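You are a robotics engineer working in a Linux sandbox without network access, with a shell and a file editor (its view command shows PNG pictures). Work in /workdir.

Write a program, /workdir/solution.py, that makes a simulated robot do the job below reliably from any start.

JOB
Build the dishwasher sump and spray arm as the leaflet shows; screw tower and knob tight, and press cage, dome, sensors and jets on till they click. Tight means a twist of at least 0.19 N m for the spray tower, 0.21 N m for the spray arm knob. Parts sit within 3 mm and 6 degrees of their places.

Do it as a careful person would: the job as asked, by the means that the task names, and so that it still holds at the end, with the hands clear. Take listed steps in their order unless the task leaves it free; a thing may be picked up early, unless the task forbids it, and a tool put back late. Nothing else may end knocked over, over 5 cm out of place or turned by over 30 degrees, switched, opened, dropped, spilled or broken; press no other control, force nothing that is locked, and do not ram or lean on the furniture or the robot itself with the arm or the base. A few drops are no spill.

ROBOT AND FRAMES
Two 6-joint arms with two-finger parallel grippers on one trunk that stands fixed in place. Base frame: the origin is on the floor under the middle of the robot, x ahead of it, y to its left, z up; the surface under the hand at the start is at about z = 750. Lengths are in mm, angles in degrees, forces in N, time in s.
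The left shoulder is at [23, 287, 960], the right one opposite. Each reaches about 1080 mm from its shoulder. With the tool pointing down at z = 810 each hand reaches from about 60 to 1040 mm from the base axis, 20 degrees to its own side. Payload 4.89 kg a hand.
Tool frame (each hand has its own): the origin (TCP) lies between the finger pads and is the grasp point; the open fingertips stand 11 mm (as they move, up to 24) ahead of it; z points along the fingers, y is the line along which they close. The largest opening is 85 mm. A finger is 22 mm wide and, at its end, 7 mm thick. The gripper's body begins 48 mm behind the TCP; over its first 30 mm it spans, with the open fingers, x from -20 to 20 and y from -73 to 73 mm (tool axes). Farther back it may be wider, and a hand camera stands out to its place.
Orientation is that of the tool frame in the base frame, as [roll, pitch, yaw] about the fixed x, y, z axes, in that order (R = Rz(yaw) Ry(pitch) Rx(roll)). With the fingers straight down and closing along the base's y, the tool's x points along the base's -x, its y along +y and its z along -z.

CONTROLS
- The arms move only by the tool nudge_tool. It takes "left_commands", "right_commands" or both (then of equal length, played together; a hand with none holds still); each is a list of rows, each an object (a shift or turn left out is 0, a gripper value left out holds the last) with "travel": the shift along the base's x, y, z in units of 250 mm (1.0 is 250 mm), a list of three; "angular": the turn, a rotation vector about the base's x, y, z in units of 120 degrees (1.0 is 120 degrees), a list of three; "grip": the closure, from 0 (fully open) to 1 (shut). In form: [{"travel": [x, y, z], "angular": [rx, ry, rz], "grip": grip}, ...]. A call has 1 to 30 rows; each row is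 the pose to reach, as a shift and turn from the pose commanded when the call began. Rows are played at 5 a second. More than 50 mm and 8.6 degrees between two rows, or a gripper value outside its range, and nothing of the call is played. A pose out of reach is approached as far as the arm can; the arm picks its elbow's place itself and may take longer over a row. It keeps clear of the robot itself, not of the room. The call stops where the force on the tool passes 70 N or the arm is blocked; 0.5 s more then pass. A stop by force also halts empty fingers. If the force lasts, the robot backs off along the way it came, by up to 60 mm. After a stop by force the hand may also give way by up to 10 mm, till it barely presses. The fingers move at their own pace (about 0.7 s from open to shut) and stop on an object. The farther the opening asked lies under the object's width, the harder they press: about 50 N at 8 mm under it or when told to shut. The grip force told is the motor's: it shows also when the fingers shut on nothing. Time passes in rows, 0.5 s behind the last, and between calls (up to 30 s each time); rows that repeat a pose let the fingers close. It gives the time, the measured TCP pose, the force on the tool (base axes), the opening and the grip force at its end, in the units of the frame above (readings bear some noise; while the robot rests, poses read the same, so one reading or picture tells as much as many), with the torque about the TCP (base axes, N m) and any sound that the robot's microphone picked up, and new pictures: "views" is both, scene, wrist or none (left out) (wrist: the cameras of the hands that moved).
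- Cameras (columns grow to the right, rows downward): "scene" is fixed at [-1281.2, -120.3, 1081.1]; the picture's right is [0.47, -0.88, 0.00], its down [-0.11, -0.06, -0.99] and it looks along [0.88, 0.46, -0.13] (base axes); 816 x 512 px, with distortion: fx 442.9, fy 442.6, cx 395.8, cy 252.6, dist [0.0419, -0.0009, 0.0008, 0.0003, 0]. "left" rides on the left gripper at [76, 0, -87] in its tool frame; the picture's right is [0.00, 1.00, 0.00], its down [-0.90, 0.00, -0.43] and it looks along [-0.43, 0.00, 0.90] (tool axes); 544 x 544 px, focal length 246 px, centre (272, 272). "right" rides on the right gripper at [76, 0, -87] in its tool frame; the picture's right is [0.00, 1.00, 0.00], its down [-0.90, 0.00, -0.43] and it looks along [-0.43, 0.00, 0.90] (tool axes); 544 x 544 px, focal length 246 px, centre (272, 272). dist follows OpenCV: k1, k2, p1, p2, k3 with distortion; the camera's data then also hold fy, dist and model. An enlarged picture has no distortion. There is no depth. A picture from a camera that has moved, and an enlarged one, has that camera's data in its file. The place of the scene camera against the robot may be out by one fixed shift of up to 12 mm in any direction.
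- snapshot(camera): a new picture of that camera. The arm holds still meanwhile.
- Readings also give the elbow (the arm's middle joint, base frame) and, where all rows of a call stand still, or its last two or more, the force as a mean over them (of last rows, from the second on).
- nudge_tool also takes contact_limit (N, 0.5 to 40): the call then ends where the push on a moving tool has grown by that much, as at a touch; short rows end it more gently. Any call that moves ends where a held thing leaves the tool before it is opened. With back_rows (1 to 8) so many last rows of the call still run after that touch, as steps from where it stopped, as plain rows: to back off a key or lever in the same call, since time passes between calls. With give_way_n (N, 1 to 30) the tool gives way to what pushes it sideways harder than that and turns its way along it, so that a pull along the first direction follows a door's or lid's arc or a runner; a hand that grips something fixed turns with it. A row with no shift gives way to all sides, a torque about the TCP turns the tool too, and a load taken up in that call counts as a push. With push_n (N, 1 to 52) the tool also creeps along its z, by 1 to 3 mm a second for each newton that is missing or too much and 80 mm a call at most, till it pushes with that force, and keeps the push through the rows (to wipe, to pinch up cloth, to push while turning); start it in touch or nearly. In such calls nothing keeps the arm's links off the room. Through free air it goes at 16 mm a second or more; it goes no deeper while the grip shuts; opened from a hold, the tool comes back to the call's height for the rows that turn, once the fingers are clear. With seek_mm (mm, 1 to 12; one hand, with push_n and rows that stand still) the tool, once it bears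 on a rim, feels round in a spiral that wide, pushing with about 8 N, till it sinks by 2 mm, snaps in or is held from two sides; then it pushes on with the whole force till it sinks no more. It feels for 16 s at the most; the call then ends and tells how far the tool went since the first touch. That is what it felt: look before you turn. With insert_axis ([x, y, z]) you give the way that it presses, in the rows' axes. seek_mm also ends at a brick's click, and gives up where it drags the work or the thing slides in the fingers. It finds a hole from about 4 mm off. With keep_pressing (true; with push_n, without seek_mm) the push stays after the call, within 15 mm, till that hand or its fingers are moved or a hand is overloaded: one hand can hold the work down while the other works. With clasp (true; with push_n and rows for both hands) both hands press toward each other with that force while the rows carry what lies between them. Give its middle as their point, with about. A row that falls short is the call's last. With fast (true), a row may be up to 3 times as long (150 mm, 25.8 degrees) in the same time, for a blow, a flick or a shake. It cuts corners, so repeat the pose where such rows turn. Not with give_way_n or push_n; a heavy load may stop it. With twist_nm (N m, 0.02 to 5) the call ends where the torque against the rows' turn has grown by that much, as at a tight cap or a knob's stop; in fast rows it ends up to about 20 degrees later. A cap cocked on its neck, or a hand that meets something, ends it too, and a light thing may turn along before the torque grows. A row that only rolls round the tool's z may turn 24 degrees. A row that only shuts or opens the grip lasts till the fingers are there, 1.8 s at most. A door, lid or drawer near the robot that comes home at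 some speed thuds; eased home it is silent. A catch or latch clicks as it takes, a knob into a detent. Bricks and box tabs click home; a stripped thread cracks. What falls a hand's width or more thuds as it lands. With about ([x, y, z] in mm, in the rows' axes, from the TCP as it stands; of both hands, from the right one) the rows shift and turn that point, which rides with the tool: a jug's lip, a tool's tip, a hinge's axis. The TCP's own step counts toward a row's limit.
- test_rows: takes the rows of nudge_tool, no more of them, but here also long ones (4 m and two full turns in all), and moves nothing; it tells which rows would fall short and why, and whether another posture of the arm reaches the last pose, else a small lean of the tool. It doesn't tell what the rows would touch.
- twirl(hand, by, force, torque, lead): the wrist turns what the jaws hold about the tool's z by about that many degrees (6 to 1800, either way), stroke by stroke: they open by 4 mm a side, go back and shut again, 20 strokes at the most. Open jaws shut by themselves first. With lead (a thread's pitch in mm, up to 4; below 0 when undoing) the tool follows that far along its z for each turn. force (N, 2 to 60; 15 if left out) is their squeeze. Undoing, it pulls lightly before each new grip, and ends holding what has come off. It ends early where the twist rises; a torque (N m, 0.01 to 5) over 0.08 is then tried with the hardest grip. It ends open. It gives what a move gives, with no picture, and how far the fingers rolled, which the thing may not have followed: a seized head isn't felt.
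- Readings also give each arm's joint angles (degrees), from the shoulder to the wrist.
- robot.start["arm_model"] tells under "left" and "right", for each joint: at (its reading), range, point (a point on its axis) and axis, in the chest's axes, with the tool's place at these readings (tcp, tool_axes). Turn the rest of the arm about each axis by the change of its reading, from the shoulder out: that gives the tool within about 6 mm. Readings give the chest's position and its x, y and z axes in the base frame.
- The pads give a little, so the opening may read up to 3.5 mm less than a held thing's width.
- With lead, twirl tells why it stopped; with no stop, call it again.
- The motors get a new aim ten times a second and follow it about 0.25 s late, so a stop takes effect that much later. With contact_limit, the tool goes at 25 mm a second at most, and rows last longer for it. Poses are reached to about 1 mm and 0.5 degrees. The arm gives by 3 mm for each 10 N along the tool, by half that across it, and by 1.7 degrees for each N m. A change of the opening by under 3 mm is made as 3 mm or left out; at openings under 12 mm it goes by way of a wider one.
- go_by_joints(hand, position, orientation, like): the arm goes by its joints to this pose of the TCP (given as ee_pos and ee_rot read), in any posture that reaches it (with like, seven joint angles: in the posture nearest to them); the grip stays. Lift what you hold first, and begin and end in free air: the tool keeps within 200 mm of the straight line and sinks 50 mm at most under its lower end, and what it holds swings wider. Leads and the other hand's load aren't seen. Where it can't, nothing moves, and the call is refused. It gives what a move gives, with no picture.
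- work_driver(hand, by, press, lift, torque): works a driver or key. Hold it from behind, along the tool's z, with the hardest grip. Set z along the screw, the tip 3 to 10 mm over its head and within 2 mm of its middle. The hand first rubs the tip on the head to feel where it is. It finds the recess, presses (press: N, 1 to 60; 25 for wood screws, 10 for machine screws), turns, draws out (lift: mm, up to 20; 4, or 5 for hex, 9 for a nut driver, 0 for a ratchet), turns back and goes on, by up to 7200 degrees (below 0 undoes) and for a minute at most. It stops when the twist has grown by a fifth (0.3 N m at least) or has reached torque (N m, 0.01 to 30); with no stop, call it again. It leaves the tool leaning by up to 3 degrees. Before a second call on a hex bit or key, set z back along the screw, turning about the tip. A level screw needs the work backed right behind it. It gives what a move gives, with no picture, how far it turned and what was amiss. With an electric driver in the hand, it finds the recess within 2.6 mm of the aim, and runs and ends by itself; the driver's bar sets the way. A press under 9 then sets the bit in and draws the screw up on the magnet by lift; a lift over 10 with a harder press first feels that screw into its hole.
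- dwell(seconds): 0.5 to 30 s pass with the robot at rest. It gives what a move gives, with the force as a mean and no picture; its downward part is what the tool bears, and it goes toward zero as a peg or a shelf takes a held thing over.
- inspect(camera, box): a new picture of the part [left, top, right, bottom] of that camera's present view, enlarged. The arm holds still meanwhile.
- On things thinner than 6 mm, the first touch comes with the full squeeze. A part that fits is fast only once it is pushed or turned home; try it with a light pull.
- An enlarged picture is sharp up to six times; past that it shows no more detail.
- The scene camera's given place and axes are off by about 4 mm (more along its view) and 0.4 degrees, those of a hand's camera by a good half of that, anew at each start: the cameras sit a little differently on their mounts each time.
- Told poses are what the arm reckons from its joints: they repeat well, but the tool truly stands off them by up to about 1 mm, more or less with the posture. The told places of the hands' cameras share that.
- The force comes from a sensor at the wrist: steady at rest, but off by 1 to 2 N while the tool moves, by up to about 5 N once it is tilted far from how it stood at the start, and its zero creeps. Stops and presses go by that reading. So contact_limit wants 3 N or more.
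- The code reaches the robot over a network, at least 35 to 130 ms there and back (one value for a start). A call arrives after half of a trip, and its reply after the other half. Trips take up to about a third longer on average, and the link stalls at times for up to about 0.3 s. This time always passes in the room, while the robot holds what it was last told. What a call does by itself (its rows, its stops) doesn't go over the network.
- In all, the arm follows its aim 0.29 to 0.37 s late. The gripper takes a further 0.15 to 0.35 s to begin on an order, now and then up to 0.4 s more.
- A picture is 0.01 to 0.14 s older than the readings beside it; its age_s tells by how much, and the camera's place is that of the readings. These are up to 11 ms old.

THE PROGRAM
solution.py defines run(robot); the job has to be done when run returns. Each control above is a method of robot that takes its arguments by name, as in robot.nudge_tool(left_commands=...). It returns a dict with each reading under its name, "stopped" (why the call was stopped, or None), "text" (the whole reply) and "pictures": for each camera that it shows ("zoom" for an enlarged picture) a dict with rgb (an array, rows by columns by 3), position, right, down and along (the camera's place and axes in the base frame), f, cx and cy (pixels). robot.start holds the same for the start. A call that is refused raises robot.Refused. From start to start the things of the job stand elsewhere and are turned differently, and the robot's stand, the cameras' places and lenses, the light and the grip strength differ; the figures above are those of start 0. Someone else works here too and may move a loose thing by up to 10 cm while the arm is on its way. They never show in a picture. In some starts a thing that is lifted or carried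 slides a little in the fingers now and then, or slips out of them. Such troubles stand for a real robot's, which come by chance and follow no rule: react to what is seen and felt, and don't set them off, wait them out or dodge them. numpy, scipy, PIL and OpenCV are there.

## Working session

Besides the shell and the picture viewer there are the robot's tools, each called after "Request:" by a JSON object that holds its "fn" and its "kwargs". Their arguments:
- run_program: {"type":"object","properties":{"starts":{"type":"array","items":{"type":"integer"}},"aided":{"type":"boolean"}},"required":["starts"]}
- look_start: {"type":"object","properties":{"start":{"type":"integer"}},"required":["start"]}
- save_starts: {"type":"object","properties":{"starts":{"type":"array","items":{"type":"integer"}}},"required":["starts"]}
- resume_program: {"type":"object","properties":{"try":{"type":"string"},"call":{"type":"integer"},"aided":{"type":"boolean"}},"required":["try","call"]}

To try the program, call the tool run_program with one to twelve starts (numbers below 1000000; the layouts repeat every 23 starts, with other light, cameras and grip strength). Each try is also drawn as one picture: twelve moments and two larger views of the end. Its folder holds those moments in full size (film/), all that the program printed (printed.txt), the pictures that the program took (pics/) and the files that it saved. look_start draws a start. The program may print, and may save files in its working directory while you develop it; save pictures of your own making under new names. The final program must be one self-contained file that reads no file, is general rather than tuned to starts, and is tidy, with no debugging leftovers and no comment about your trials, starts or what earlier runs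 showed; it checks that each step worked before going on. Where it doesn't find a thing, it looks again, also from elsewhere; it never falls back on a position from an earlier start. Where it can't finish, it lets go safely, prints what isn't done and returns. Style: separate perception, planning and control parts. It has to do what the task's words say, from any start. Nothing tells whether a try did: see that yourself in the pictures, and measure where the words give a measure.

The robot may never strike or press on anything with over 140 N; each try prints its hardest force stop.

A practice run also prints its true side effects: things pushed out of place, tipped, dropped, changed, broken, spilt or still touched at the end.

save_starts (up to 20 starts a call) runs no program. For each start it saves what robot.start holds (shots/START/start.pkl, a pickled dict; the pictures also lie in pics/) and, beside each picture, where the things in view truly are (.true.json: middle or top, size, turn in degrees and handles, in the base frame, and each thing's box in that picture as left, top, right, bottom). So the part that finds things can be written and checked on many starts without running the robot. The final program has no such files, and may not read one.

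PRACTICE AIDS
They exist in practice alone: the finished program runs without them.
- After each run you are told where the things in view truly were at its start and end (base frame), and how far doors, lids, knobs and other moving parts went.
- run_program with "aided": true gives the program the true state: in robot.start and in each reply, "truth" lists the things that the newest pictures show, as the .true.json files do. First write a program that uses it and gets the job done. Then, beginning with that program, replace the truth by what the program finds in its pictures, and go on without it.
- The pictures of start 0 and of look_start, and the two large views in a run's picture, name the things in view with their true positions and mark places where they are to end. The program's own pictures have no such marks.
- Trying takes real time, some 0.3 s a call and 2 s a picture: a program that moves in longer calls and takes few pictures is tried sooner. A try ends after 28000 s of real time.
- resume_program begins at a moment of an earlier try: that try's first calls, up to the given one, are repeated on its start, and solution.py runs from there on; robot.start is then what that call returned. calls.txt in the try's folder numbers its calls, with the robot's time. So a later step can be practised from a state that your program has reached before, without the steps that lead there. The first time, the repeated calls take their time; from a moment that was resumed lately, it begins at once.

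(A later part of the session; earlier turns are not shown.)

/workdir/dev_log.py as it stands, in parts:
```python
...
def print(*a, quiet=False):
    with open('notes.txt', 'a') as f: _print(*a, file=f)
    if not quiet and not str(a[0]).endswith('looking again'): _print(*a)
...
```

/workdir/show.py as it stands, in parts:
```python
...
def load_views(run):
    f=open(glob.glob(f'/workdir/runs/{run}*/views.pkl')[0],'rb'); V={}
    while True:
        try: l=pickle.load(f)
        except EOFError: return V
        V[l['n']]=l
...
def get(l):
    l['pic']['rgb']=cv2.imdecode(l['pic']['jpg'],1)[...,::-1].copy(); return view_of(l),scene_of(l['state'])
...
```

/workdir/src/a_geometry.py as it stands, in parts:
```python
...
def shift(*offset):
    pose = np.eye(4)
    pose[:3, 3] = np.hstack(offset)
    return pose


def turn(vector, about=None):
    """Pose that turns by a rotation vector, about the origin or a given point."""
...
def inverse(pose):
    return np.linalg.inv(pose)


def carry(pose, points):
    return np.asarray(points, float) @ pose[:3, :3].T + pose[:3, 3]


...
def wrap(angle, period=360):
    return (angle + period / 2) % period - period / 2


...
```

Request:
{"fn": "run_program", "kwargs": {"starts": [95,97,103,104,106,111], "aided": true}}

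```text
start 95: the program ran to its end; ended at 1354 s after 615 calls; force stops 0; side effects: none; picture: runs/030_start95/film.png
truly, at the start (base frame, mm): sump housing middle [612.0, -12.0, 784.0], turned -135.0 degrees; check ball middle [815.0, 305.0, 767.0], turned -34.0 degrees; overfill float middle [726.0, 199.0, 768.0], turned -135.0 degrees; sump screen middle [840.0, 116.0, 765.0], turned -45.0 degrees; diverter disc middle [315.0, -192.0, 769.0], turned -24.0 degrees; fine filter middle [481.0, -255.0, 775.0], turned -135.0 degrees; coarse filter middle [423.0, -313.0, 782.0], turned -135.0 degrees; arm bearing ring middle [377.0, -178.0, 762.0], turned 136.0 degrees; lower spray arm middle [723.0, -142.0, 761.0], turned -135.0 degrees; ball cage middle [758.0, 260.0, 770.0], turned -117.0 degrees; float dome middle [682.0, 155.0, 775.0], turned -135.0 degrees; turbidity sensor middle [352.0, -98.0, 766.0], turned -78.0 degrees; heat sensor middle [472.0, -356.0, 759.0], turned -65.0 degrees; spray tower middle [539.0, -197.0, 797.0], turned -135.0 degrees; spray arm knob middle [399.0, -224.0, 766.0], turned -135.0 degrees; blue spray jet middle [828.0, 264.0, 765.0], turned -56.0 degrees
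truly, at the end (base frame, mm): sump housing middle [612.0, -12.0, 784.0], turned -135.0 degrees; check ball middle [688.0, 8.0, 803.0], turned -126.0 degrees; overfill float middle [646.0, 53.0, 807.0], turned -135.0 degrees; sump screen middle [598.0, 2.0, 793.0], turned -135.0 degrees; fine filter middle [572.0, 27.0, 804.0], turned -121.0 degrees; coarse filter middle [572.0, 26.0, 815.0], turned -134.0 degrees; arm bearing ring middle [377.0, -178.0, 762.0], turned 136.0 degrees; lower spray arm middle [723.0, -142.0, 761.0], turned -135.0 degrees; ball cage middle [688.0, 8.0, 806.0], turned -117.0 degrees; float dome middle [645.0, 53.0, 808.0], turned -168.0 degrees; turbidity sensor middle [592.0, -88.0, 804.0], turned -137.0 degrees; heat sensor middle [547.0, -49.0, 800.0], turned -135.0 degrees; spray tower middle [627.0, -27.0, 838.0], turned 83.0 degrees; spray arm knob middle [399.0, -224.0, 766.0], turned -135.0 degrees; blue spray jet middle [828.0, 264.0, 765.0], turned -56.0 degrees; blue spray jet middle [764.0, 156.0, 765.0], turned -135.0 degrees
Stopped: bearing ring went wrong 10 times.
Not done: bearing ring, spray arm, knob, orange jet, orange jet, blue jet, blue jet.
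calls 615 t 1353.8 cpu 283

start 97: the program ran to its end; ended at 1604 s after 847 calls; force stops 0; side effects: none; picture: runs/030_start97/film.png
truly, at the start (base frame, mm): sump housing middle [686.0, 60.0, 784.0], turned -135.0 degrees; check ball middle [915.0, 343.0, 767.0], turned -69.0 degrees; overfill float middle [876.0, 258.0, 768.0], turned 165.0 degrees; sump screen middle [911.0, 187.0, 765.0], turned -45.0 degrees; diverter disc middle [391.0, -112.0, 769.0], turned -21.0 degrees; fine filter middle [552.0, -185.0, 775.0], turned -135.0 degrees; coarse filter middle [495.0, -243.0, 782.0], turned -135.0 degrees; arm bearing ring middle [528.0, -96.0, 762.0], turned -135.0 degrees; lower spray arm middle [787.0, -93.0, 761.0], turned -136.0 degrees; ball cage middle [792.0, 294.0, 770.0], turned 75.0 degrees; float dome middle [752.0, 226.0, 775.0], turned -135.0 degrees; turbidity sensor middle [500.0, -21.0, 773.0], turned -135.0 degrees; heat sensor middle [453.0, 7.0, 759.0], turned 124.0 degrees; spray tower middle [610.0, -126.0, 797.0], turned -135.0 degrees; spray arm knob middle [478.0, -117.0, 766.0], turned 33.0 degrees; blue spray jet middle [859.0, 314.0, 765.0], turned -143.0 degrees
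truly, at the end (base frame, mm): sump housing middle [686.0, 60.0, 784.0], turned -135.0 degrees; check ball middle [764.0, 80.0, 803.0], turned -159.0 degrees; overfill float middle [720.0, 125.0, 807.0], turned 165.0 degrees; sump screen middle [672.0, 73.0, 793.0], turned -135.0 degrees; coarse filter middle [647.0, 99.0, 814.0], turned 45.0 degrees; lower spray arm middle [701.0, 44.0, 861.0], turned 46.0 degrees; ball cage middle [762.0, 80.0, 806.0], turned 75.0 degrees; float dome middle [720.0, 125.0, 808.0], turned -165.0 degrees; turbidity sensor middle [666.0, -16.0, 804.0], turned -133.0 degrees; heat sensor middle [621.0, 23.0, 800.0], turned -134.0 degrees; spray tower middle [702.0, 44.0, 838.0], turned 70.0 degrees; spray arm knob middle [702.0, 44.0, 877.0], turned -153.0 degrees; blue spray jet middle [635.0, -24.0, 873.0], turned 127.0 degrees; blue spray jet middle [768.0, 112.0, 873.0], turned -45.0 degrees; orange spray jet middle [823.0, 169.0, 873.0], turned 169.0 degrees; orange spray jet middle [579.0, -81.0, 873.0], turned -99.0 degrees
All parts are fitted.
calls 847 t 1604.3 cpu 137

start 103: the program ran to its end; ended at 1784 s after 1006 calls; force stops 0; side effects: none; picture: runs/030_start103/film.png
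truly, at the start (base frame, mm): sump housing middle [623.0, 117.0, 784.0], turned -138.0 degrees; check ball middle [942.0, 300.0, 767.0], turned -147.0 degrees; overfill float middle [842.0, 411.0, 768.0], turned 112.0 degrees; sump screen middle [840.0, 257.0, 765.0], turned -45.0 degrees; diverter disc middle [312.0, -47.0, 769.0], turned 117.0 degrees; fine filter middle [481.0, -113.0, 775.0], turned -135.0 degrees; coarse filter middle [377.0, -152.0, 782.0], turned 151.0 degrees; arm bearing ring middle [457.0, -24.0, 762.0], turned -135.0 degrees; lower spray arm middle [728.0, 4.0, 761.0], turned -135.0 degrees; ball cage middle [793.0, 392.0, 770.0], turned -137.0 degrees; float dome middle [699.0, 334.0, 775.0], turned -41.0 degrees; turbidity sensor middle [409.0, 59.0, 773.0], turned 127.0 degrees; heat sensor middle [373.0, 13.0, 767.0], turned -63.0 degrees; spray tower middle [502.0, -50.0, 778.0], turned -152.0 degrees; spray arm knob middle [399.0, -82.0, 766.0], turned -135.0 degrees; blue spray jet middle [763.0, 330.0, 765.0], turned -38.0 degrees
truly, at the end (base frame, mm): sump housing middle [623.0, 117.0, 784.0], turned -138.0 degrees; check ball middle [700.0, 133.0, 803.0], turned 159.0 degrees; overfill float middle [660.0, 180.0, 807.0], turned 52.0 degrees; sump screen middle [840.0, 257.0, 765.0], turned -45.0 degrees; diverter disc middle [312.0, -47.0, 769.0], turned 117.0 degrees; fine filter middle [481.0, -113.0, 775.0], turned -135.0 degrees; coarse filter middle [439.0, -156.0, 782.0], turned 151.0 degrees; arm bearing ring middle [457.0, -24.0, 762.0], turned -135.0 degrees; lower spray arm middle [728.0, 4.0, 761.0], turned -135.0 degrees; ball cage middle [700.0, 132.0, 806.0], turned -136.0 degrees; float dome middle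 [660.0, 180.0, 808.0], turned -10.0 degrees; turbidity sensor middle [409.0, 59.0, 773.0], turned 127.0 degrees; heat sensor middle [348.0, -95.0, 767.0], turned -138.0 degrees; spray tower middle [503.0, -52.0, 778.0], turned -136.0 degrees; spray arm knob middle [399.0, -82.0, 766.0], turned -135.0 degrees; blue spray jet middle [763.0, 330.0, 765.0], turned -38.0 degrees
Stopped: heat sensor went wrong 10 times.
Not done: heat sensor, turbidity sensor, screen, diverter disc, tower, fine filter, coarse filter, bearing ring, spray arm, knob, orange jet, orange jet, blue jet, blue jet.
calls 1006 t 1783.7 cpu 290

start 104: the program ran to its end; ended at 1508 s after 803 calls; force stops 0; side effects: none; picture: runs/030_start104/film.png
truly, at the start (base frame, mm): sump housing middle [572.0, 28.0, 784.0], turned -135.0 degrees; check ball middle [699.0, 177.0, 767.0], turned 102.0 degrees; overfill float middle [690.0, 235.0, 768.0], turned -135.0 degrees; sump screen middle [805.0, 151.0, 765.0], turned -45.0 degrees; diverter disc middle [371.0, -78.0, 768.0], turned 111.0 degrees; fine filter middle [424.0, -217.0, 775.0], turned -32.0 degrees; coarse filter middle [294.0, -208.0, 782.0], turned 66.0 degrees; arm bearing ring middle [421.0, -130.0, 762.0], turned -135.0 degrees; lower spray arm middle [693.0, -102.0, 761.0], turned -135.0 degrees; ball cage middle [733.0, 277.0, 770.0], turned -135.0 degrees; float dome middle [646.0, 191.0, 775.0], turned -135.0 degrees; turbidity sensor middle [309.0, -108.0, 773.0], turned -142.0 degrees; heat sensor middle [395.0, -355.0, 759.0], turned -75.0 degrees; spray tower middle [503.0, -161.0, 797.0], turned -135.0 degrees; spray arm knob middle [363.0, -188.0, 766.0], turned -135.0 degrees; blue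 spray jet middle [905.0, 213.0, 765.0], turned 173.0 degrees
truly, at the end (base frame, mm): sump housing middle [572.0, 28.0, 784.0], turned -135.0 degrees; check ball middle [649.0, 47.0, 803.0], turned 102.0 degrees; overfill float middle [606.0, 92.0, 807.0], turned -135.0 degrees; sump screen middle [559.0, 41.0, 793.0], turned -135.0 degrees; diverter disc middle [588.0, 12.0, 811.0], turned -135.0 degrees; fine filter middle [533.0, 67.0, 803.0], turned -31.0 degrees; coarse filter middle [533.0, 66.0, 816.0], turned -135.0 degrees; arm bearing ring middle [588.0, 12.0, 847.0], turned -140.0 degrees; lower spray arm middle [587.0, 12.0, 861.0], turned 46.0 degrees; ball cage middle [648.0, 48.0, 806.0], turned -136.0 degrees; float dome middle [606.0, 93.0, 808.0], turned -165.0 degrees; turbidity sensor middle [552.0, -48.0, 804.0], turned -136.0 degrees; heat sensor middle [507.0, -9.0, 800.0], turned 44.0 degrees; spray tower middle [588.0, 12.0, 838.0], turned 88.0 degrees; spray arm knob middle [588.0, 12.0, 877.0], turned 40.0 degrees; blue spray jet middle [521.0, -56.0, 873.0], turned -8.0 degrees
All parts are fitted.
calls 803 t 1507.6 cpu 130

start 106: the program ran to its end; ended at 1869 s after 993 calls; force stops 0; side effects: none; picture: runs/030_start106/film.png
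truly, at the start (base frame, mm): sump housing middle [637.0, 99.0, 784.0], turned -133.0 degrees; check ball middle [846.0, 310.0, 767.0], turned 106.0 degrees; overfill float middle [761.0, 305.0, 768.0], turned -135.0 degrees; sump screen middle [875.0, 222.0, 765.0], turned -45.0 degrees; diverter disc middle [341.0, -116.0, 769.0], turned 0.0 degrees; fine filter middle [516.0, -149.0, 775.0], turned -135.0 degrees; coarse filter middle [458.0, -207.0, 782.0], turned -135.0 degrees; arm bearing ring middle [492.0, -60.0, 762.0], turned -135.0 degrees; lower spray arm middle [764.0, -31.0, 761.0], turned -135.0 degrees; ball cage middle [803.0, 348.0, 770.0], turned -135.0 degrees; float dome middle [717.0, 261.0, 775.0], turned -135.0 degrees; turbidity sensor middle [349.0, -14.0, 765.0], turned 64.0 degrees; heat sensor middle [410.0, -74.0, 767.0], turned -112.0 degrees; spray tower middle [574.0, -91.0, 797.0], turned -135.0 degrees; spray arm knob middle [414.0, -154.0, 766.0], turned 137.0 degrees; blue spray jet middle [872.0, 363.0, 765.0], turned -152.0 degrees
truly, at the end (base frame, mm): sump housing middle [638.0, 99.0, 784.0], turned -133.0 degrees; check ball middle [713.0, 121.0, 803.0], turned 106.0 degrees; overfill float middle [670.0, 164.0, 807.0], turned -152.0 degrees; sump screen middle [624.0, 111.0, 793.0], turned -133.0 degrees; coarse filter middle [597.0, 136.0, 814.0], turned -133.0 degrees; lower spray arm middle [654.0, 84.0, 861.0], turned 47.0 degrees; ball cage middle [713.0, 121.0, 806.0], turned -106.0 degrees; float dome middle [669.0, 165.0, 808.0], turned -165.0 degrees; turbidity sensor middle [620.0, 22.0, 804.0], turned 48.0 degrees; heat sensor middle [574.0, 60.0, 800.0], turned 48.0 degrees; spray tower middle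 [654.0, 84.0, 838.0], turned 89.0 degrees; spray arm knob middle [654.0, 84.0, 877.0], turned -46.0 degrees; blue spray jet middle [719.0, 153.0, 873.0], turned -108.0 degrees; blue spray jet middle [589.0, 15.0, 873.0], turned 150.0 degrees; orange spray jet middle [534.0, -44.0, 873.0], turned 149.0 degrees; orange spray jet middle [774.0, 212.0, 873.0], turned 144.0 degrees
All parts are fitted.
calls 993 t 1869.0 cpu 168

start 111: the program ran to its end; ended at 1790 s after 950 calls; force stops 0; side effects: none; picture: runs/030_start111/film.png
truly, at the start (base frame, mm): sump housing middle [614.0, 48.0, 784.0], turned -135.0 degrees; check ball middle [808.0, 352.0, 767.0], turned -135.0 degrees; overfill float middle [757.0, 247.0, 768.0], turned -27.0 degrees; sump screen middle [840.0, 187.0, 765.0], turned -45.0 degrees; diverter disc middle [339.0, -109.0, 768.0], turned 163.0 degrees; fine filter middle [489.0, -178.0, 775.0], turned 117.0 degrees; coarse filter middle [399.0, -245.0, 782.0], turned -57.0 degrees; arm bearing ring middle [457.0, -95.0, 762.0], turned -135.0 degrees; lower spray arm middle [728.0, -67.0, 761.0], turned -135.0 degrees; ball cage middle [768.0, 312.0, 770.0], turned -135.0 degrees; float dome middle [682.0, 226.0, 775.0], turned -135.0 degrees; turbidity sensor middle [430.0, -20.0, 773.0], turned -135.0 degrees; heat sensor middle [415.0, -59.0, 767.0], turned -5.0 degrees; spray tower middle [539.0, -126.0, 797.0], turned -135.0 degrees; spray arm knob middle [399.0, -153.0, 766.0], turned -135.0 degrees; blue spray jet middle [731.0, 348.0, 757.0], turned 130.0 degrees
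truly, at the end (base frame, mm): sump housing middle [614.0, 48.0, 784.0], turned -135.0 degrees; check ball middle [690.0, 67.0, 803.0], turned -180.0 degrees; overfill float middle [648.0, 113.0, 807.0], turned -27.0 degrees; sump screen middle [600.0, 61.0, 793.0], turned -135.0 degrees; fine filter middle [574.0, 87.0, 803.0], turned 117.0 degrees; coarse filter middle [574.0, 86.0, 815.0], turned 46.0 degrees; lower spray arm middle [629.0, 32.0, 861.0], turned 46.0 degrees; ball cage middle [690.0, 68.0, 806.0], turned -130.0 degrees; float dome middle [648.0, 113.0, 808.0], turned -164.0 degrees; turbidity sensor middle [594.0, -28.0, 804.0], turned -134.0 degrees; heat sensor middle [549.0, 11.0, 800.0], turned 46.0 degrees; spray tower middle [629.0, 32.0, 838.0], turned 88.0 degrees; spray arm knob middle [629.0, 32.0, 877.0], turned 50.0 degrees; blue spray jet middle [695.0, 101.0, 873.0], turned -139.0 degrees; blue spray jet middle [564.0, -37.0, 873.0], turned 35.0 degrees; orange spray jet middle [750.0, 159.0, 873.0], turned -58.0 degrees
All parts are fitted.
calls 950 t 1790.0 cpu 166
```

```bash
cd /workdir; for s in 95 97 103 104 106 111; do echo "--- $s"; grep -v "^  \[\|^==" runs/030_start$s/notes.txt | sed 's/; looking again//' | uniq -c; grep ">>" runs/030_start$s/notes.txt | sed 's/.*>> //; s/[0-9.]\+/N/g' | cut -c1-110 | sort | uniq -c | sort -rn | head -12 > tmp/m$s.txt; done; cat tmp/m95.txt
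```

```text
--- 95
      2 heat sensor: a closer look does not show it
      1 fine filter: it has not gone home
      1 coarse filter: it does not go into its place
     10 bearing ring: there is no room for the fingers
      1 Stopped: bearing ring went wrong 10 times.
      1 Not done: bearing ring, spray arm, knob, orange jet, orange jet, blue jet, blue jet.
      1 calls 615 t 1353.8 cpu 283
--- 97
      1 orange jet: the arm did not get to its goal
      2 orange jet: it does not go into its place
      1 All parts are fitted.
      1 calls 847 t 1604.3 cpu 137
--- 103
     10 heat sensor: it does not come to stand upright
      1 Stopped: heat sensor went wrong 10 times.
      1 Not done: heat sensor, turbidity sensor, screen, diverter disc, tower, fine filter, coarse filter, bearing ring, spray arm, knob, orange jet, orange jet, blue jet, blue jet.
      1 calls 1006 t 1783.7 cpu 290
--- 104
      1 All parts are fitted.
      1 calls 803 t 1507.6 cpu 130
--- 106
      1 heat sensor: it slipped out of the fingers
      1 heat sensor: it has moved
      1 turbidity sensor: it slipped out of the fingers
      1 screen: it slipped out of the fingers
      3 diverter disc: it sits askew
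      1 All parts are fitted.
      1 calls 993 t 1869.0 cpu 168
--- 111
      1 turbidity sensor: it sits askew
      1 diverter disc: it sits askew
      1 setting the spray arm straight: the spray arm does not go where it is turned to
      1 All parts are fitted.
      1 calls 950 t 1790.0 cpu 166
      4 heard: snap
      2 the right tool went since the first touch: [-N, -N, -N]
      2 stopped in row N (right hand): the held thing left the tool; the commanded pose is now the measured one
      1 the left tool went since the first touch: [-N, N, -N]
      1 stopped in row N (right hand): it sank and bears again, or is held from two sides; the commanded pose is now t
      1 stopped in row N (left hand): it sank and bears again, or is held from two sides; the commanded pose is now th
```

```bash
cd /workdir; sed -n '/== bearing ring/,$p' runs/030_start95/notes.txt | cut -c1-150 | head -40; echo; sed -n '/== heat sensor/,$p' runs/030_start103/notes.txt | grep -v "contact\|>>" | cut -c1-130 | head -60
```

```text
== bearing ring call 543 t 1191.7 cpu 246
  [549 p133] pinned 0.32 [ 379.9 -177.6  756.5] 173.66
  [549 p133] grip bearing ring inf None
bearing ring: there is no room for the fingers; looking again
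  [556 p136] pinned 0.33 [ 380.3 -177.4  756.4] 171.83
  [556 p136] grip bearing ring inf None
bearing ring: there is no room for the fingers; looking again
  [563 p139] pinned 0.33 [ 380.5 -177.4  755.9] 170.84
  [563 p139] grip bearing ring inf None
bearing ring: there is no room for the fingers; looking again
  [570 p142] pinned 0.33 [ 380.4 -177.3  756.5] 171.53
  [570 p142] grip bearing ring inf None
bearing ring: there is no room for the fingers; looking again
  [577 p145] pinned 0.35 [ 380.2 -177.5  756.1] 171.60
  [577 p145] grip bearing ring inf None
bearing ring: there is no room for the fingers; looking again
  [584 p148] pinned 0.33 [ 380.4 -177.3  756.3] 171.48
  [584 p148] grip bearing ring inf None
bearing ring: there is no room for the fingers; looking again
  [591 p151] pinned 0.35 [ 380.3 -177.7  756.1] 170.81
  [591 p151] grip bearing ring inf None
bearing ring: there is no room for the fingers; looking again
  [598 p154] pinned 0.33 [ 380.2 -177.3  756.8] 171.56
  [598 p154] grip bearing ring inf None
bearing ring: there is no room for the fingers; looking again
  [605 p157] pinned 0.33 [ 380.4 -177.3  756.5] 171.37
  [605 p157] grip bearing ring inf None
bearing ring: there is no room for the fingers; looking again
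  [612 p160] pinned 0.34 [ 380.1 -177.7  756.2] 171.86
  [612 p160] grip bearing ring inf None
bearing ring: there is no room for the fingers; looking again
Stopped: bearing ring went wrong 10 times.
Not done: bearing ring, spray arm, knob, orange jet, orange jet, blue jet, blue jet.
calls 615 t 1353.8 cpu 283

== heat sensor call 157 t 312.3 cpu 88
  [165 p43] pinned 0.59 [370.7  14.2 766.4] 89.88
  [165 p43] grip heat sensor 27.66 (32.02 -92.27 0.00 [ 8.  12.  20.3])
  [169 p44] home in 0.51 [-0.1 -0.1  0. ] 0.21
  [172 p45] home in 0.48 [ 0.6 -0.2  0. ] 0.30
  [173 p45] gripped 24.10 24.02 [ 0.1 -0.4  0.7]
  [174 p46] in hand 0.52 0.29 [-0.6  0.2  0.7] [-0.1  0.  -0.1]
  [177 p47] in hand 0.60 0.15 [-0.5  0.2  0.6] [-0.3  0.   0. ]
  [186 p50] pinned 0.52 [347.2 -94.1 766.4] 89.66
  [186 p50] grip heat sensor 22.58 (30 41.85 15.00 [-16.8  -0.   16.7])
  [190 p51] home in 0.59 [-0.2 -0.3  0. ] 0.10
  [197 p52] home in 0.52 [-0.1  0.2  0. ] -0.10
  [198 p52] gripped 17.60 18 [ 0.1 -0.1  0.4]
  [199 p53] in hand 0.48 0.45 [-0.   0.3  0.4] [ 0.  -0.1  0.2]
  [203 p54] in hand 0.56 0.06 [-0.4  0.4  0.9] [ 0.1 -0.3  0. ]
  [208 p55] gone coarse filter
  [208 p55] found coarse filter 0.22 [ 438.4 -150.8  786.7] 106.65
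  [212 p57] pinned 0.56 [346.3 -92.4 766.2] 89.78
  [212 p57] grip heat sensor 20.02 (30 -47.83 0.00 [-16.7  -0.   18. ])
  [214 p58] home in 0.63 [0.1 0.1 0. ] -0.07
  [221 p59] home in 0.53 [-0.1 -0.1  0. ] -0.15
  [222 p59] gripped 17.60 18 [0.2 0.6 0.7]
  [223 p60] in hand 0.42 0.36 [-0.3  0.3  0.3] [0.  0.1 0.1]
  [226 p61] in hand 0.49 0.06 [-0.6  0.4  0.5] [ 0.1 -0.  -0. ]
  [235 p64] pinned 0.56 [346.1 -92.5 766.2] 89.94
  [235 p64] grip heat sensor 20.00 (30 -47.98 0.00 [-16.7  -0.   17.9])
  [237 p65] home in 0.63 [ 0.3 -0.2  0. ] 0.09
  [244 p66] home in 0.53 [-0.3  0.3  0. ] -0.29
  [245 p66] gripped 17.60 18 [ 0.3 -0.8  1. ]
  [246 p67] in hand 0.45 0.35 [-0.1  0.3  0.2] [-0.   0.1  0.2]
  [249 p68] in hand 0.51 0.07 [-0.5  0.3  0.6] [-0.  -0.   0.1]
heat sensor: it does not come to stand upright; looking again
  [259 p71] pinned 0.55 [346.3 -92.2 766.4] 89.84
  [259 p71] grip heat sensor 20.01 (30 -47.89 0.00 [-16.7   0.   17.8])
  [261 p72] home in 0.63 [-0.   0.1  0. ] 0.06
  [268 p73] home in 0.56 [ 0.  -0.3  0. ] -0.03
  [269 p73] gripped 17.60 18 [ 0.2 -0.1  0.2]
  [270 p74] in hand 0.47 0.32 [-0.4  0.2  0.3] [-0.  -0.2  0.2]
  [273 p75] in hand 0.51 0.04 [-0.5  0.3  0.4] [ 0.  -0.3  0.1]
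  [282 p78] pinned 0.55 [346.5 -92.3 765.8] 89.92
  [282 p78] grip heat sensor 20.01 (30 -47.73 0.00 [-16.7   0.   18.3])
  [284 p79] home in 0.64 [ 0.2 -0.2  0. ] 0.05
  [287 p80] home in 0.55 [ 0.3 -0.1  0. ] 0.00
  [288 p80] gripped 17.60 18 [ 0.2 -0.2  0.7]
  [289 p81] in hand 0.44 0.35 [-0.1  0.4  0.1] [ 0.   0.4 -0.1]
  [292 p82] in hand 0.50 0.07 [-0.2  0.5  0.3] [ 0.   0.4 -0.4]
  [301 p85] pinned 0.55 [345.7 -91.6 766.5] 89.76
  [301 p85] grip heat sensor 20.02 (30 -48.16 0.00 [-16.7  -0.   17.7])
  [303 p86] home in 0.63 [ 0.2 -0.1  0. ] -0.13
  [310 p87] home in 0.56 [0. 0. 0.] -0.17
  [311 p87] gripped 17.60 18 [-0.1 -0.3  0.4]
  [312 p88] in hand 0.45 0.38 [-0.2  0.3  0.3] [ 0.  -0.   0.1]
  [315 p89] in hand 0.50 0.08 [-0.6  0.4  0.7] [ 0.  -0.3  0. ]
  [324 p92] pinned 0.55 [346.  -93.  765.9] 90.00
  [324 p92] grip heat sensor 20.00 (30 -48.13 0.00 [-16.7   0.   18.2])
  [326 p93] home in 0.64 [ 0.3 -0.1  0. ] 0.03
  [333 p94] home in 0.54 [ 0.  -0.1  0. ] 0.02
  [334 p94] gripped 17.60 18 [-0.1 -0.7  0.7]
  [335 p95] in hand 0.45 0.34 [-0.1  0.4  0.1] [-0.  -0.1 -0.2]
  [338 p96] in hand 0.53 0.03 [-0.1  0.4  0.1] [-0.  -0.2 -0.3]
```

```bash
cd /workdir; cat show.py; cat t21.py; grep -n "ring" runs/030_start95/notes.txt | head; grep -n "found\|gone" runs/030_start103/notes.txt | cut -c1-100 | tail -12; python3 show.py 030_start95 132 133 && cp tmp/o.png tmp/o1.png; python3 show.py 030_start103 55 57 59
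```

```text
"""show.py RUN n1 n2 ... : overlays of logged views -> tmp/o.png"""
from vis import *
from d_scene import *
import sys,glob
def load_views(run):
    f=open(glob.glob(f'/workdir/runs/{run}*/views.pkl')[0],'rb'); V={}
    while True:
        try: l=pickle.load(f)
        except EOFError: return V
        V[l['n']]=l
def scene_of(S):
    sc=Scene(Body(HOUSING,S['frame'])); sc.housing.pose=S['H']; sc.wall=S['wall']
    sc.trays={k:Body(TRAY,p) for k,p in S['trays'].items()}; sc.holders=[Body(HOLDERS[k][0],p) for k,p in S['holders']]
    for p,(st,pose,mount,turned) in zip(sc.parts,S['parts']): p.state,p.body,p.mount=st,None if pose is None else Body(p.kind.shape,pose),mount
    return sc
def get(l):
    l['pic']['rgb']=cv2.imdecode(l['pic']['jpg'],1)[...,::-1].copy(); return view_of(l),scene_of(l['state'])
if __name__=='__main__':
    V=load_views(sys.argv[1]); ims=[]; args=[a for a in sys.argv[2:] if a[0]!='-']; ns=[]
    for a in args: ns+=list(range(int(a.split(':')[0]),int(a.split(':')[-1])+1))
    ns=[n for n in ns if n in V]
    for n in ns:
        v,sc=get(V[n]); ims.append(bgr(v) if '-r' in sys.argv else overlay(v,[b for b in sc.bodies() if v.depth(b.middle)>20],1,flip=True))
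    sheet(ims,'tmp/o.png',min(len(ims),3 if len(ims)<=6 else 4),500 if len(ims)<=6 else 380,ns)
"""t21.py RUN name n... : crops round a part, raw and overlay"""
from show import *
V=load_views(sys.argv[1]); A=[];B=[]
ns=list(map(int,sys.argv[3:]))
for n in ns:
    v,sc=get(V[n]); c=[p.body for p in sc.parts if p.kind.name==sys.argv[2] and p.body]; b=min(c,key=lambda b:np.linalg.norm(v.project(b.middle)-272))
    c=v.project(b.middle); h=1.35*b.shape.reach*v.focal/v.depth(b.middle); s=370/(2*h)
    M=np.array([[-s,0,185+s*c[0]],[0,-s,185+s*c[1]]]); im=cv2.warpAffine(v.rgb[...,::-1],M,(370,370),flags=cv2.INTER_CUBIC); A.append(im.copy())
    p,t=visible_edges(b,v,sc.bodies(b))
    for u,w in v.project(carry(b.pose,p))@M[:,:2].T+M[:,2]: cv2.circle(im,(int(u*16),int(w*16)),14,(255,0,255),-1,cv2.LINE_AA,4)
    B.append(im); print(n,np.round(supports(b,v,sc.bodies(b),np.zeros((1,3)),0.4),2).ravel())
sheet(A+B,'tmp/o.png',len(A),370,ns*2)
17:  [32 p11] found bearing ring 0.82 [ 375.8 -177.6  762.5] 0.00
90:  [185 p53] found bearing ring 0.84 [ 376.  -177.1  762.5] 0.00
106:  [231 p69] gone bearing ring
107:  [231 p69] found bearing ring 0.17 [ 382.2 -176.7  762.5] 180.00
256:== bearing ring call 543 t 1191.7 cpu 246
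258:  [549 p133] grip bearing ring inf None
259:bearing ring: there is no room for the fingers; looking again
261:  [556 p136] grip bearing ring inf None
262:bearing ring: there is no room for the fingers; looking again
264:  [563 p139] grip bearing ring inf None
14:  [32 p11] found fine filter 0.51 [ 481.9 -112.7  775.3] 0.00
15:  [32 p11] found coarse filter 0.74 [ 377.8 -151.5  782.8] 0.00
16:  [32 p11] found bearing ring 0.91 [457.6 -23.9 762.3] 0.00
17:  [32 p11] found knob 0.84 [398.7 -82.1 766.3] 0.00
18:  [32 p11] found orange jet 0.78 [772.6 289.5 765.8] 0.00
19:  [32 p11] found orange jet 0.75 [708.3 278.9 765.8] 0.00
20:  [32 p11] found blue jet 0.82 [763.6 330.3 765.8] 0.00
21:  [32 p11] found blue jet 0.78 [885.7 367.6 765.8] 0.00
22:  [32 p11] found heat sensor 0.26 [369.8  14.5 767.3] 84.61
23:  [32 p11] found tower 0.55 [502.8 -49.9 778.3] 110.50
99:  [208 p55] gone coarse filter
100:  [208 p55] found coarse filter 0.22 [ 438.4 -150.8  786.7] 106.65
```

View /workdir/tmp/o.png

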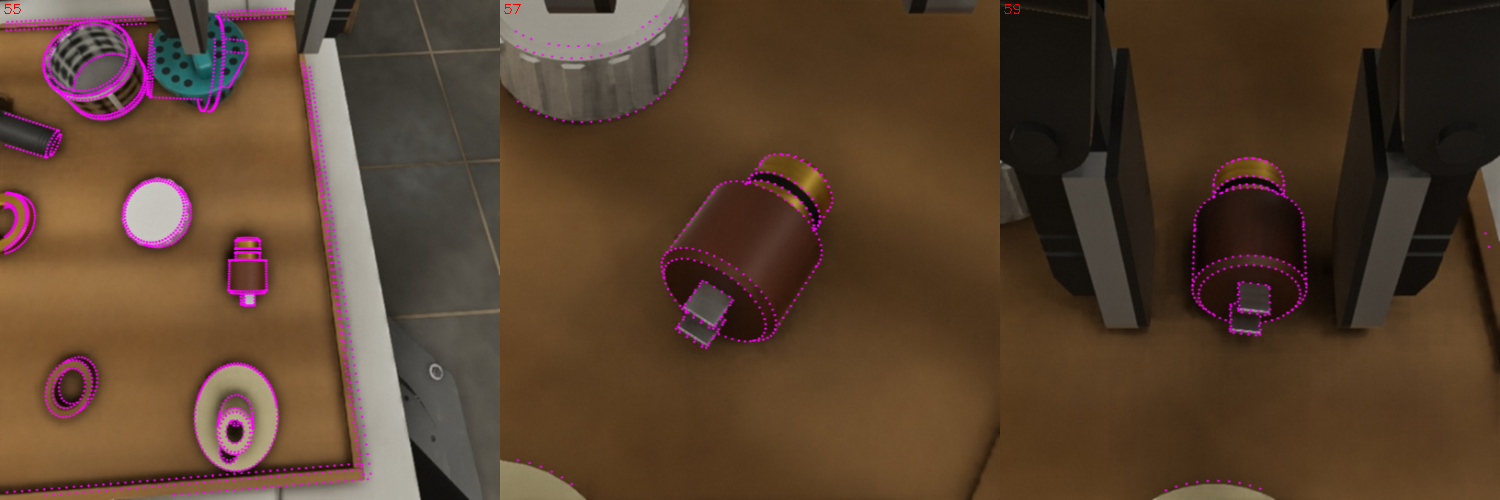

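```bash
cd /workdir; sed -n 72,125p runs/030_start95/notes.txt | cut -c1-120; python3 show.py 030_start95 53 56 69 130 132 133 && cp tmp/o.png tmp/o1.png; python3 show.py 030_start103 55 57 59
```

```text
  [137 p37] housing 0.81 [-0.3  0.   0. ] -134.40
  [139 p38] in hand 0.81 0.07 [ 0.1 -0.   0.2] [-0.   0.6 -0. ]
  [139 p38] housing 0.72 [ 0.3 -0.5  0. ] -134.44
  [141 p38] inserted 2.60 0.06 [-0.3 -0.3  1. ]
  [144 p39] housing 0.81 [-0.2  0.2  0. ] -134.47
  [144 p39] seated 0.83 [ 0.1 -0.   0. ] 0.00
  [148 p39] >> heard: snap
  [148 p39] pressed 25 -0.18 [-5.5  2.8 19.6] 1
== heat sensor call 149 t 294.4 cpu 70
  [157 p42] pinned 0.11 [ 478.1 -352.8  756.1] 92.62
heat sensor: a closer look does not show it; looking again
  [164 p45] pinned 0.14 [ 477.8 -353.   757. ] 88.27
heat sensor: a closer look does not show it; looking again
  [181 p51] found fine filter 0.60 [ 479.8 -254.4  775.5] 0.00
  [181 p51] found coarse filter 0.76 [ 422.2 -312.5  783. ] 0.00
  [183 p52] found tower 0.68 [ 538.3 -196.2  798. ] 0.00
  [185 p53] found turbidity sensor 0.72 [350.4 -97.9 766. ] 0.00
  [185 p53] found diverter disc 0.81 [ 314.6 -192.1  769. ] 0.00
  [185 p53] found bearing ring 0.84 [ 376.  -177.1  762.5] 0.00
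  [185 p53] found knob 0.78 [ 398.  -223.   766.5] 0.00
  [189 p55] found spray arm 0.62 [ 721.3 -140.1  761. ] 0.00
  [195 p57] found screen 0.81 [839.9 116.7 765.5] 0.00
  [197 p58] found orange jet 0.73 [719.3 107.1 766. ] 0.00
  [197 p58] found orange jet 0.68 [700.7 249.2 758. ] 0.00
  [197 p58] found blue jet 0.80 [764.6 156.7 766. ] 0.00
  [199 p59] found blue jet 0.84 [827.8 264.4 766. ] 0.00
  [205 p61] found heat sensor 0.40 [ 473.4 -353.4  759.5] 90.30
  [211 p64] pinned 0.55 [ 473.7 -354.6  758.7] 90.75
  [211 p64] grip heat sensor 25.74 (36.15 -64.74 0.00 [  8.  -12.   19.1])
  [215 p65] home in 0.53 [ 0.3 -0.   0. ] -0.18
  [221 p66] home in 0.51 [-0.2 -0.   0. ] -0.07
  [222 p66] gripped 23.90 24.15 [-0.1 -0.2  0.3]
  [223 p67] in hand 0.62 0.20 [-0.8 -0.1  1.4] [0.2 0.  0.1]
  [226 p68] in hand 0.66 0.13 [-0.8 -0.2  1.8] [0.4 0.1 0.7]
  [231 p69] gone bearing ring
  [231 p69] found bearing ring 0.17 [ 382.2 -176.7  762.5] 180.00
  [235 p71] pinned 0.52 [ 452.4 -153.6  766.5] 90.41
  [235 p71] grip heat sensor 12.41 (30 -134.03 30.00 [-8.6 -0.  29.2])
  [240 p72] home in 0.60 [ 0.1 -0.1  0. ] 0.07
  [245 p73] home in 0.54 [-0.4 -0.1  0. ] -0.10
  [246 p73] gripped 17.60 18 [0.9 0.3 0.8]
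  [247 p74] in hand 0.42 0.17 [ 0.3 -0.1 -0. ] [-0.   0.7 -0.1]
  [251 p75] in hand 0.58 0.06 [ 0.4 -0.1  0. ] [-0.   0.9 -0.1]
  [257 p76] grip heat sensor 0.58 (30 15.68 0.00 [ 0.   0.  35.1])
  [259 p77] home in 0.57 [-0.2 -0.1  0. ] -0.27
  [263 p78] home in 0.56 [0. 0. 0.] -0.20
  [264 p78] gripped 18.10 18 [-0.  -0.3  0.3]
  [265 p79] in hand 0.58 0.15 [-0.5 -0.1  0.9] [-0.  -0.2  0.2]
  [268 p80] housing 0.77 [-1.3  0.2  0. ] -134.29
  [270 p81] in hand 0.50 0.06 [-0.4 -0.1  0.8] [-0.   0.1  0.4]
  [270 p81] housing 0.00 [0.  0.5 0. ] -134.03
  [272 p82] housing 0.84 [0.3 0.  0. ] -134.38
  [274 p83] in hand 0.48 0.07 [-0.4 -0.2  0.8] [-0.   0.2  0.4]
  [274 p83] housing 0.75 [-0.2  0.5  0. ] -134.01
```

View /workdir/tmp/o1.png

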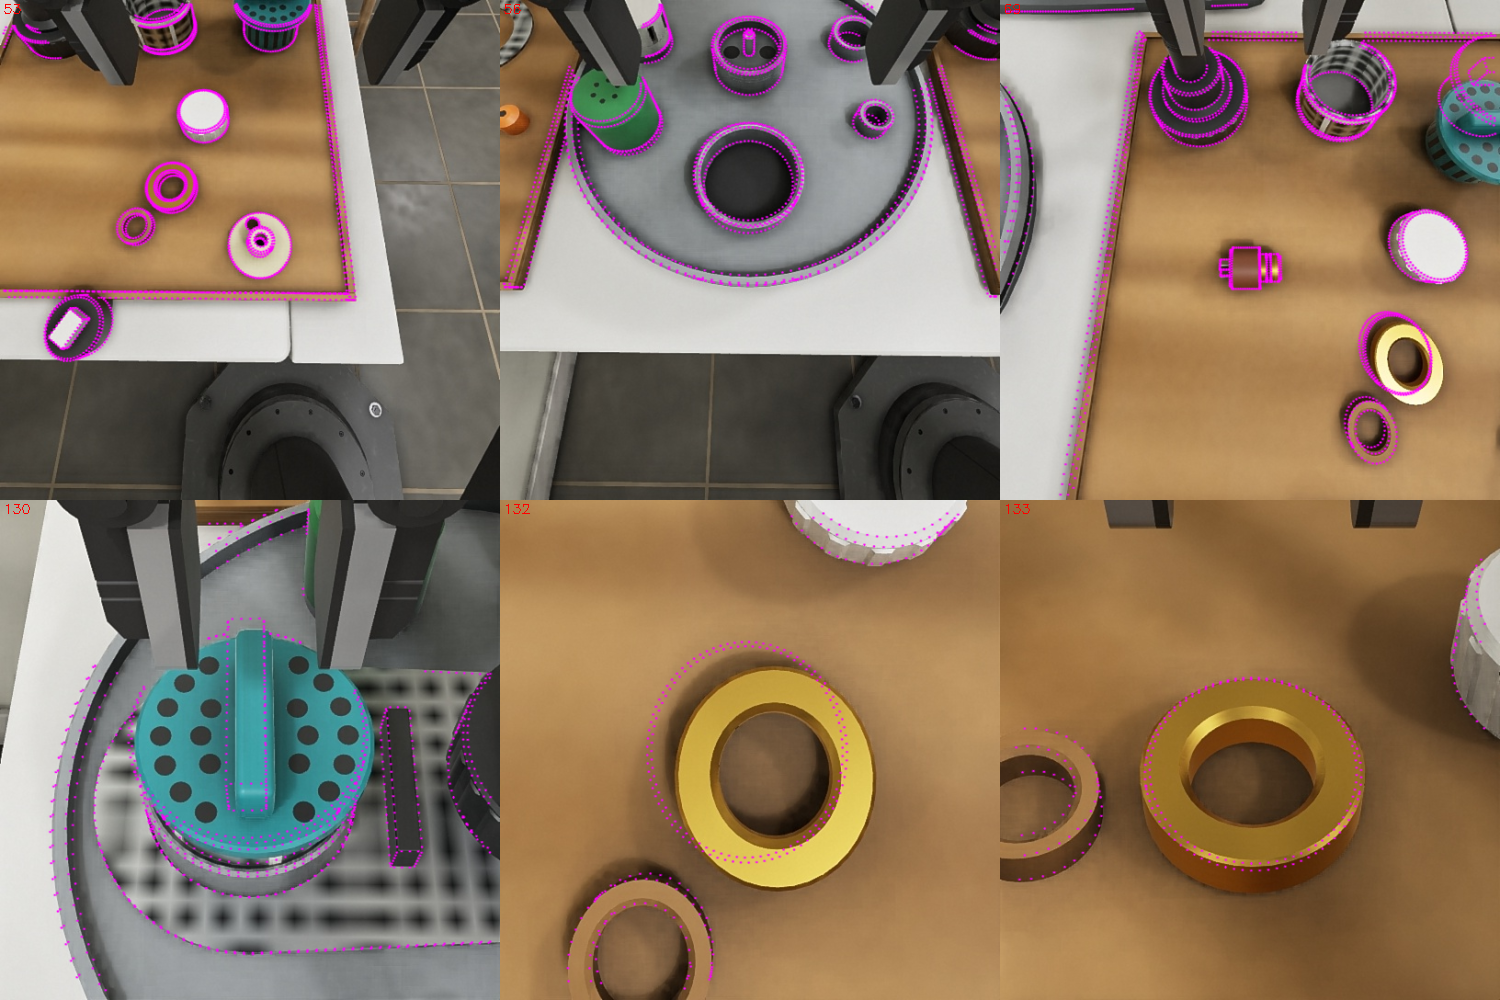

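```bash
cd /workdir; f() { sed -n "/== $2/,/== $3/p" runs/030_start$1/notes.txt | grep -v "housing 0\.[4-9]\|TRUE" | cut -c1-${4:-125}; }; f 95 "fine f" "bearing"; echo; for s in 97 104 106 111; do f $s "fine f" "bearing" | grep "inserted\|pushed\|sought\|pressed\|seated"; done
```

```text
== fine filter call 455 t 1020.7 cpu 238
  [458 p114] gone coarse filter
  [458 p114] found coarse filter 0.72 [ 410.5 -287.   783. ] 0.00
  [458 p114] grip fine filter 1.43 (60 -59.32 0.00 [ 0.  -0.  39.7])
  [462 p115] home in 0.58 [0.  0.1 0. ] 0.00
  [465 p116] home in 0.52 [-0.  -0.1  0. ] 0.00
  [466 p116] gripped 47.70 48 [-0.4 -0.3 -0.2]
  [467 p117] in hand 0.57 0.15 [ 0.1 -0.  -0.3] [-0.1 -0.5 -0. ]
  [472 p119] in hand 0.62 0.02 [ 0.2 -0.  -0.4] [-0.2 -0.5  0. ]
  [478 p119] inserted 13.40 0 [-0.3 -0.6 -2.7]
  [479 p119] pushed 11.50 0 [-0.6 -0.5  2.8]
  [482 p120] seated 0.50 [ 0.4 -0.6  0. ] -0.00
  [486 p120] pressed 25 -1.19 [-3.3 -1.7 17.6] 0
  [487 p120] pressed 40 -3.29 [-6.2 -3.3 38.3] 0
  [488 p120] >> stopped in row 4 (right hand): the held thing left the tool; the commanded pose is now the measured one
fine filter: it has not gone home; looking again
  [491 p121] seated 0.33 [-0.6  0.3  0. ] 0.00
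  [494 p121] pressed 25 -1.29 [-2.9 -1.9 20.5] 0
  [495 p121] pressed 40 -1.59 [-5.5 -3.6 37.6] 0
  [496 p121] >> stopped in row 5 (right hand): the held thing left the tool; the commanded pose is now the measured one
== coarse filter call 497 t 1094.0 cpu 243
  [499 p122] grip coarse filter 1.19 (20 44.69 0.00 [-0.   0.  60.9])
  [503 p123] home in 0.65 [ 0.1 -0.1  0. ] 0.10
  [506 p124] home in 0.60 [ 0.1 -0.   0. ] -0.05
  [507 p124] gripped 8.00 8 [-0.5 -0.1 -0. ]
  [508 p125] in hand 0.68 0.21 [-0.5 -0.2  0.3] [ 0.1 -0.7 -0.1]
  [513 p127] in hand 0.67 0.03 [-0.5 -0.1  0.2] [ 0.  -0.6 -0.1]
  [519 p127] inserted 22.40 0 [ 0.5  0.5 -2.8]
  [520 p127] pushed 11.50 0 [ 0.7  0.1 -1.7]
  [521 p127] >> the right tool went since the first touch: [-0.6, -1.7, -6.5]
  [521 p127] >> stopped in row 2 (right hand): it sank and bears again, or is held from two sides; the commanded pose is now 
  [521 p127] sought 4.70 [ 0.5 -0.1  7. ]
coarse filter: it does not go into its place; looking again
  [529 p129] in hand 0.63 0.07 [-0.3 -0.2  0.2] [ 0.1 -0.4 -0.1]
  [535 p129] inserted 20.30 0 [-1.  -1.  -0.3]
  [537 p129] pushed 3.50 0 [-2.2 -1.7  8.5]
  [538 p129] >> the right tool went since the first touch: [-1.8, -4.3, -3.0]
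  [538 p129] sought 0.60 [-0.5  0.   6.8]
  [543 p130] seated 0.56 [-1.1 -1.5  0. ] 0.92
== bearing ring call 543 t 1191.7 cpu 246

  [446 p95] inserted 5.90 0 [ 0.6  0.2 -0.1]
  [449 p96] seated 0.37 [-0.4  0.8  0. ] -0.00
  [453 p96] pressed 25 -1.45 [-1.5 -2.3 20.4] 0
  [454 p96] pressed 40 -1.35 [-4.  -5.1 38. ] 0
  [479 p102] inserted 0.00 0 [ 0.  -0.1  1.5]
  [482 p103] seated 0.63 [-0.4  0.6  0. ] -0.61
  [446 p95] inserted 14.00 0 [-1.3  0.9 -1.2]
  [447 p95] pushed 10.70 0 [-1.2  0.1  4.2]
  [450 p96] seated 0.49 [0.7 0.  0. ] 0.00
  [454 p96] pressed 25 -0.92 [-3.5  0.  17.2] 0
  [455 p96] pressed 40 -1.12 [-8.9 -3.6 38.2] 0
  [479 p102] inserted 18.00 0 [-0.3  1.3 -2.3]
  [480 p102] pushed 2.80 0 [-0.8  0.6  4.9]
  [481 p102] sought 0.00 [-0.4  0.9  8. ]
  [486 p103] seated 0.61 [-0.1  1.5  0. ] 0.28
  [582 p143] inserted 6.00 0 [-0.6  1.3 -0.8]
  [585 p144] seated 0.35 [-0.7  0.4  0. ] 0.00
  [589 p144] pressed 25 -0.56 [-2.  -1.4 21.5] 0
  [590 p144] pressed 40 -1.06 [-3.8 -2.8 37.4] 0
  [615 p150] inserted 0.00 0 [0.6 1.  2.3]
  [618 p151] seated 0.65 [-0.2 -0.2  0. ] -1.02
  [454 p104] inserted 7.80 0.17 [-0.2  0.5 -4.1]
  [457 p105] seated 0.55 [-0.2  0.1  0. ] -0.00
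  [461 p105] pressed 25 -0.58 [-2.4 -1.2 16.3] 0
  [462 p105] pressed 40 -0.48 [-7.  -3.9 38.3] 0
  [491 p111] inserted 21.30 0 [-0.3  0.  -2.3]
  [493 p111] pushed 4.80 0 [-0.8 -0.7  8.1]
  [494 p111] sought -0.10 [-1.1 -0.2  6.7]
  [499 p112] seated 0.64 [-1.3 -1.   0. ] -0.15
```

```bash
cd /workdir; cat > t26.py <<'E'
"""t26.py RUN name.. : true pose against the housing whenever it changes"""
from show import *
V=load_views(sys.argv[1]); last={}; h=None
for n,v in V.items():
    if not v['truth']: continue
    for t in v['truth']:
        if t['name']=='sump housing': h=t
    H=shift(*h['centre'][:2],750)@turn(Z*h['yaw'])
    for t in v['truth']:
        if any(k in t['name'] for k in sys.argv[2:]):
            p=carry(inverse(H),t['centre']); row=(t['name'][:6],*p.round().astype(int).tolist(),'y',round(wrap(t['yaw']-h['yaw'])),'t',t['tilt'],[round(x-750) for x in t['foot_top_z']])
            if row!=last.get(t['name']) and np.hypot(*p[:2])<(250 if 'jet' in t['name'] else 100): print(n,*row)
            last[t['name']]=row
E
for s in 95 97 104 111; do echo -- $s; python3 t26.py 030_start$s filter | head -16; done; python3 show.py 030_start95 119 120 121 127 129 130 -r
```

```text
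-- 95
118 fine f 1 -56 159 y 15 t 0 [142, 176]
119 fine f 1 -56 75 y 15 t 0 [57, 92]
120 fine f 1 -56 64 y 15 t 0 [47, 81]
121 fine f 1 -56 53 y 15 t 0 [36, 70]
126 coarse 0 -57 167 y 1 t 0 [143, 192]
127 coarse 1 -56 98 y 1 t 0 [74, 123]
128 fine f 0 -57 151 y 14 t 0 [134, 168]
128 coarse 0 -57 168 y 1 t 0 [143, 192]
129 fine f -1 -56 82 y 14 t 0 [65, 99]
129 coarse 1 -56 99 y 1 t 0 [74, 123]
130 fine f 1 -56 54 y 14 t 2 [36, 72]
130 coarse 1 -55 65 y 1 t 2 [39, 91]
-- 97
94 fine f 1 -56 160 y 1 t 1 [142, 177]
95 fine f 1 -55 75 y 1 t 1 [57, 92]
96 fine f 1 -56 53 y 1 t 0 [36, 70]
97 fine f 0 -55 53 y 1 t 0 [36, 70]
101 coarse 1 -57 168 y -180 t 1 [143, 193]
102 coarse 1 -56 98 y -180 t 1 [73, 123]
103 coarse 1 -56 64 y -180 t 0 [40, 89]
150 fine f -1 -56 53 y 1 t 0 [36, 70]
150 coarse 0 -55 64 y -180 t 0 [40, 89]
-- 104
94 fine f 1 -56 161 y 103 t 0 [144, 178]
95 fine f 0 -55 74 y 104 t 0 [57, 91]
96 fine f 0 -55 64 y 103 t 0 [47, 81]
97 fine f -1 -56 53 y 103 t 0 [36, 70]
101 coarse -1 -56 168 y 0 t 1 [143, 193]
102 coarse 0 -57 99 y 0 t 1 [74, 124]
103 fine f 0 -55 53 y 104 t 1 [36, 71]
103 coarse 1 -54 66 y 1 t 1 [41, 91]
124 coarse 1 -54 66 y 0 t 1 [41, 91]
-- 111
103 fine f 1 -57 160 y -108 t 0 [143, 177]
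104 fine f -1 -56 74 y -108 t 0 [57, 92]
105 fine f 1 -56 61 y -108 t 0 [44, 78]
106 fine f 0 -55 53 y -108 t 0 [36, 70]
110 coarse 0 -57 168 y -180 t 1 [143, 193]
111 coarse 1 -56 99 y -180 t 0 [74, 123]
112 fine f 1 -56 53 y -108 t 1 [36, 71]
112 coarse 1 -55 65 y -179 t 1 [40, 90]
```

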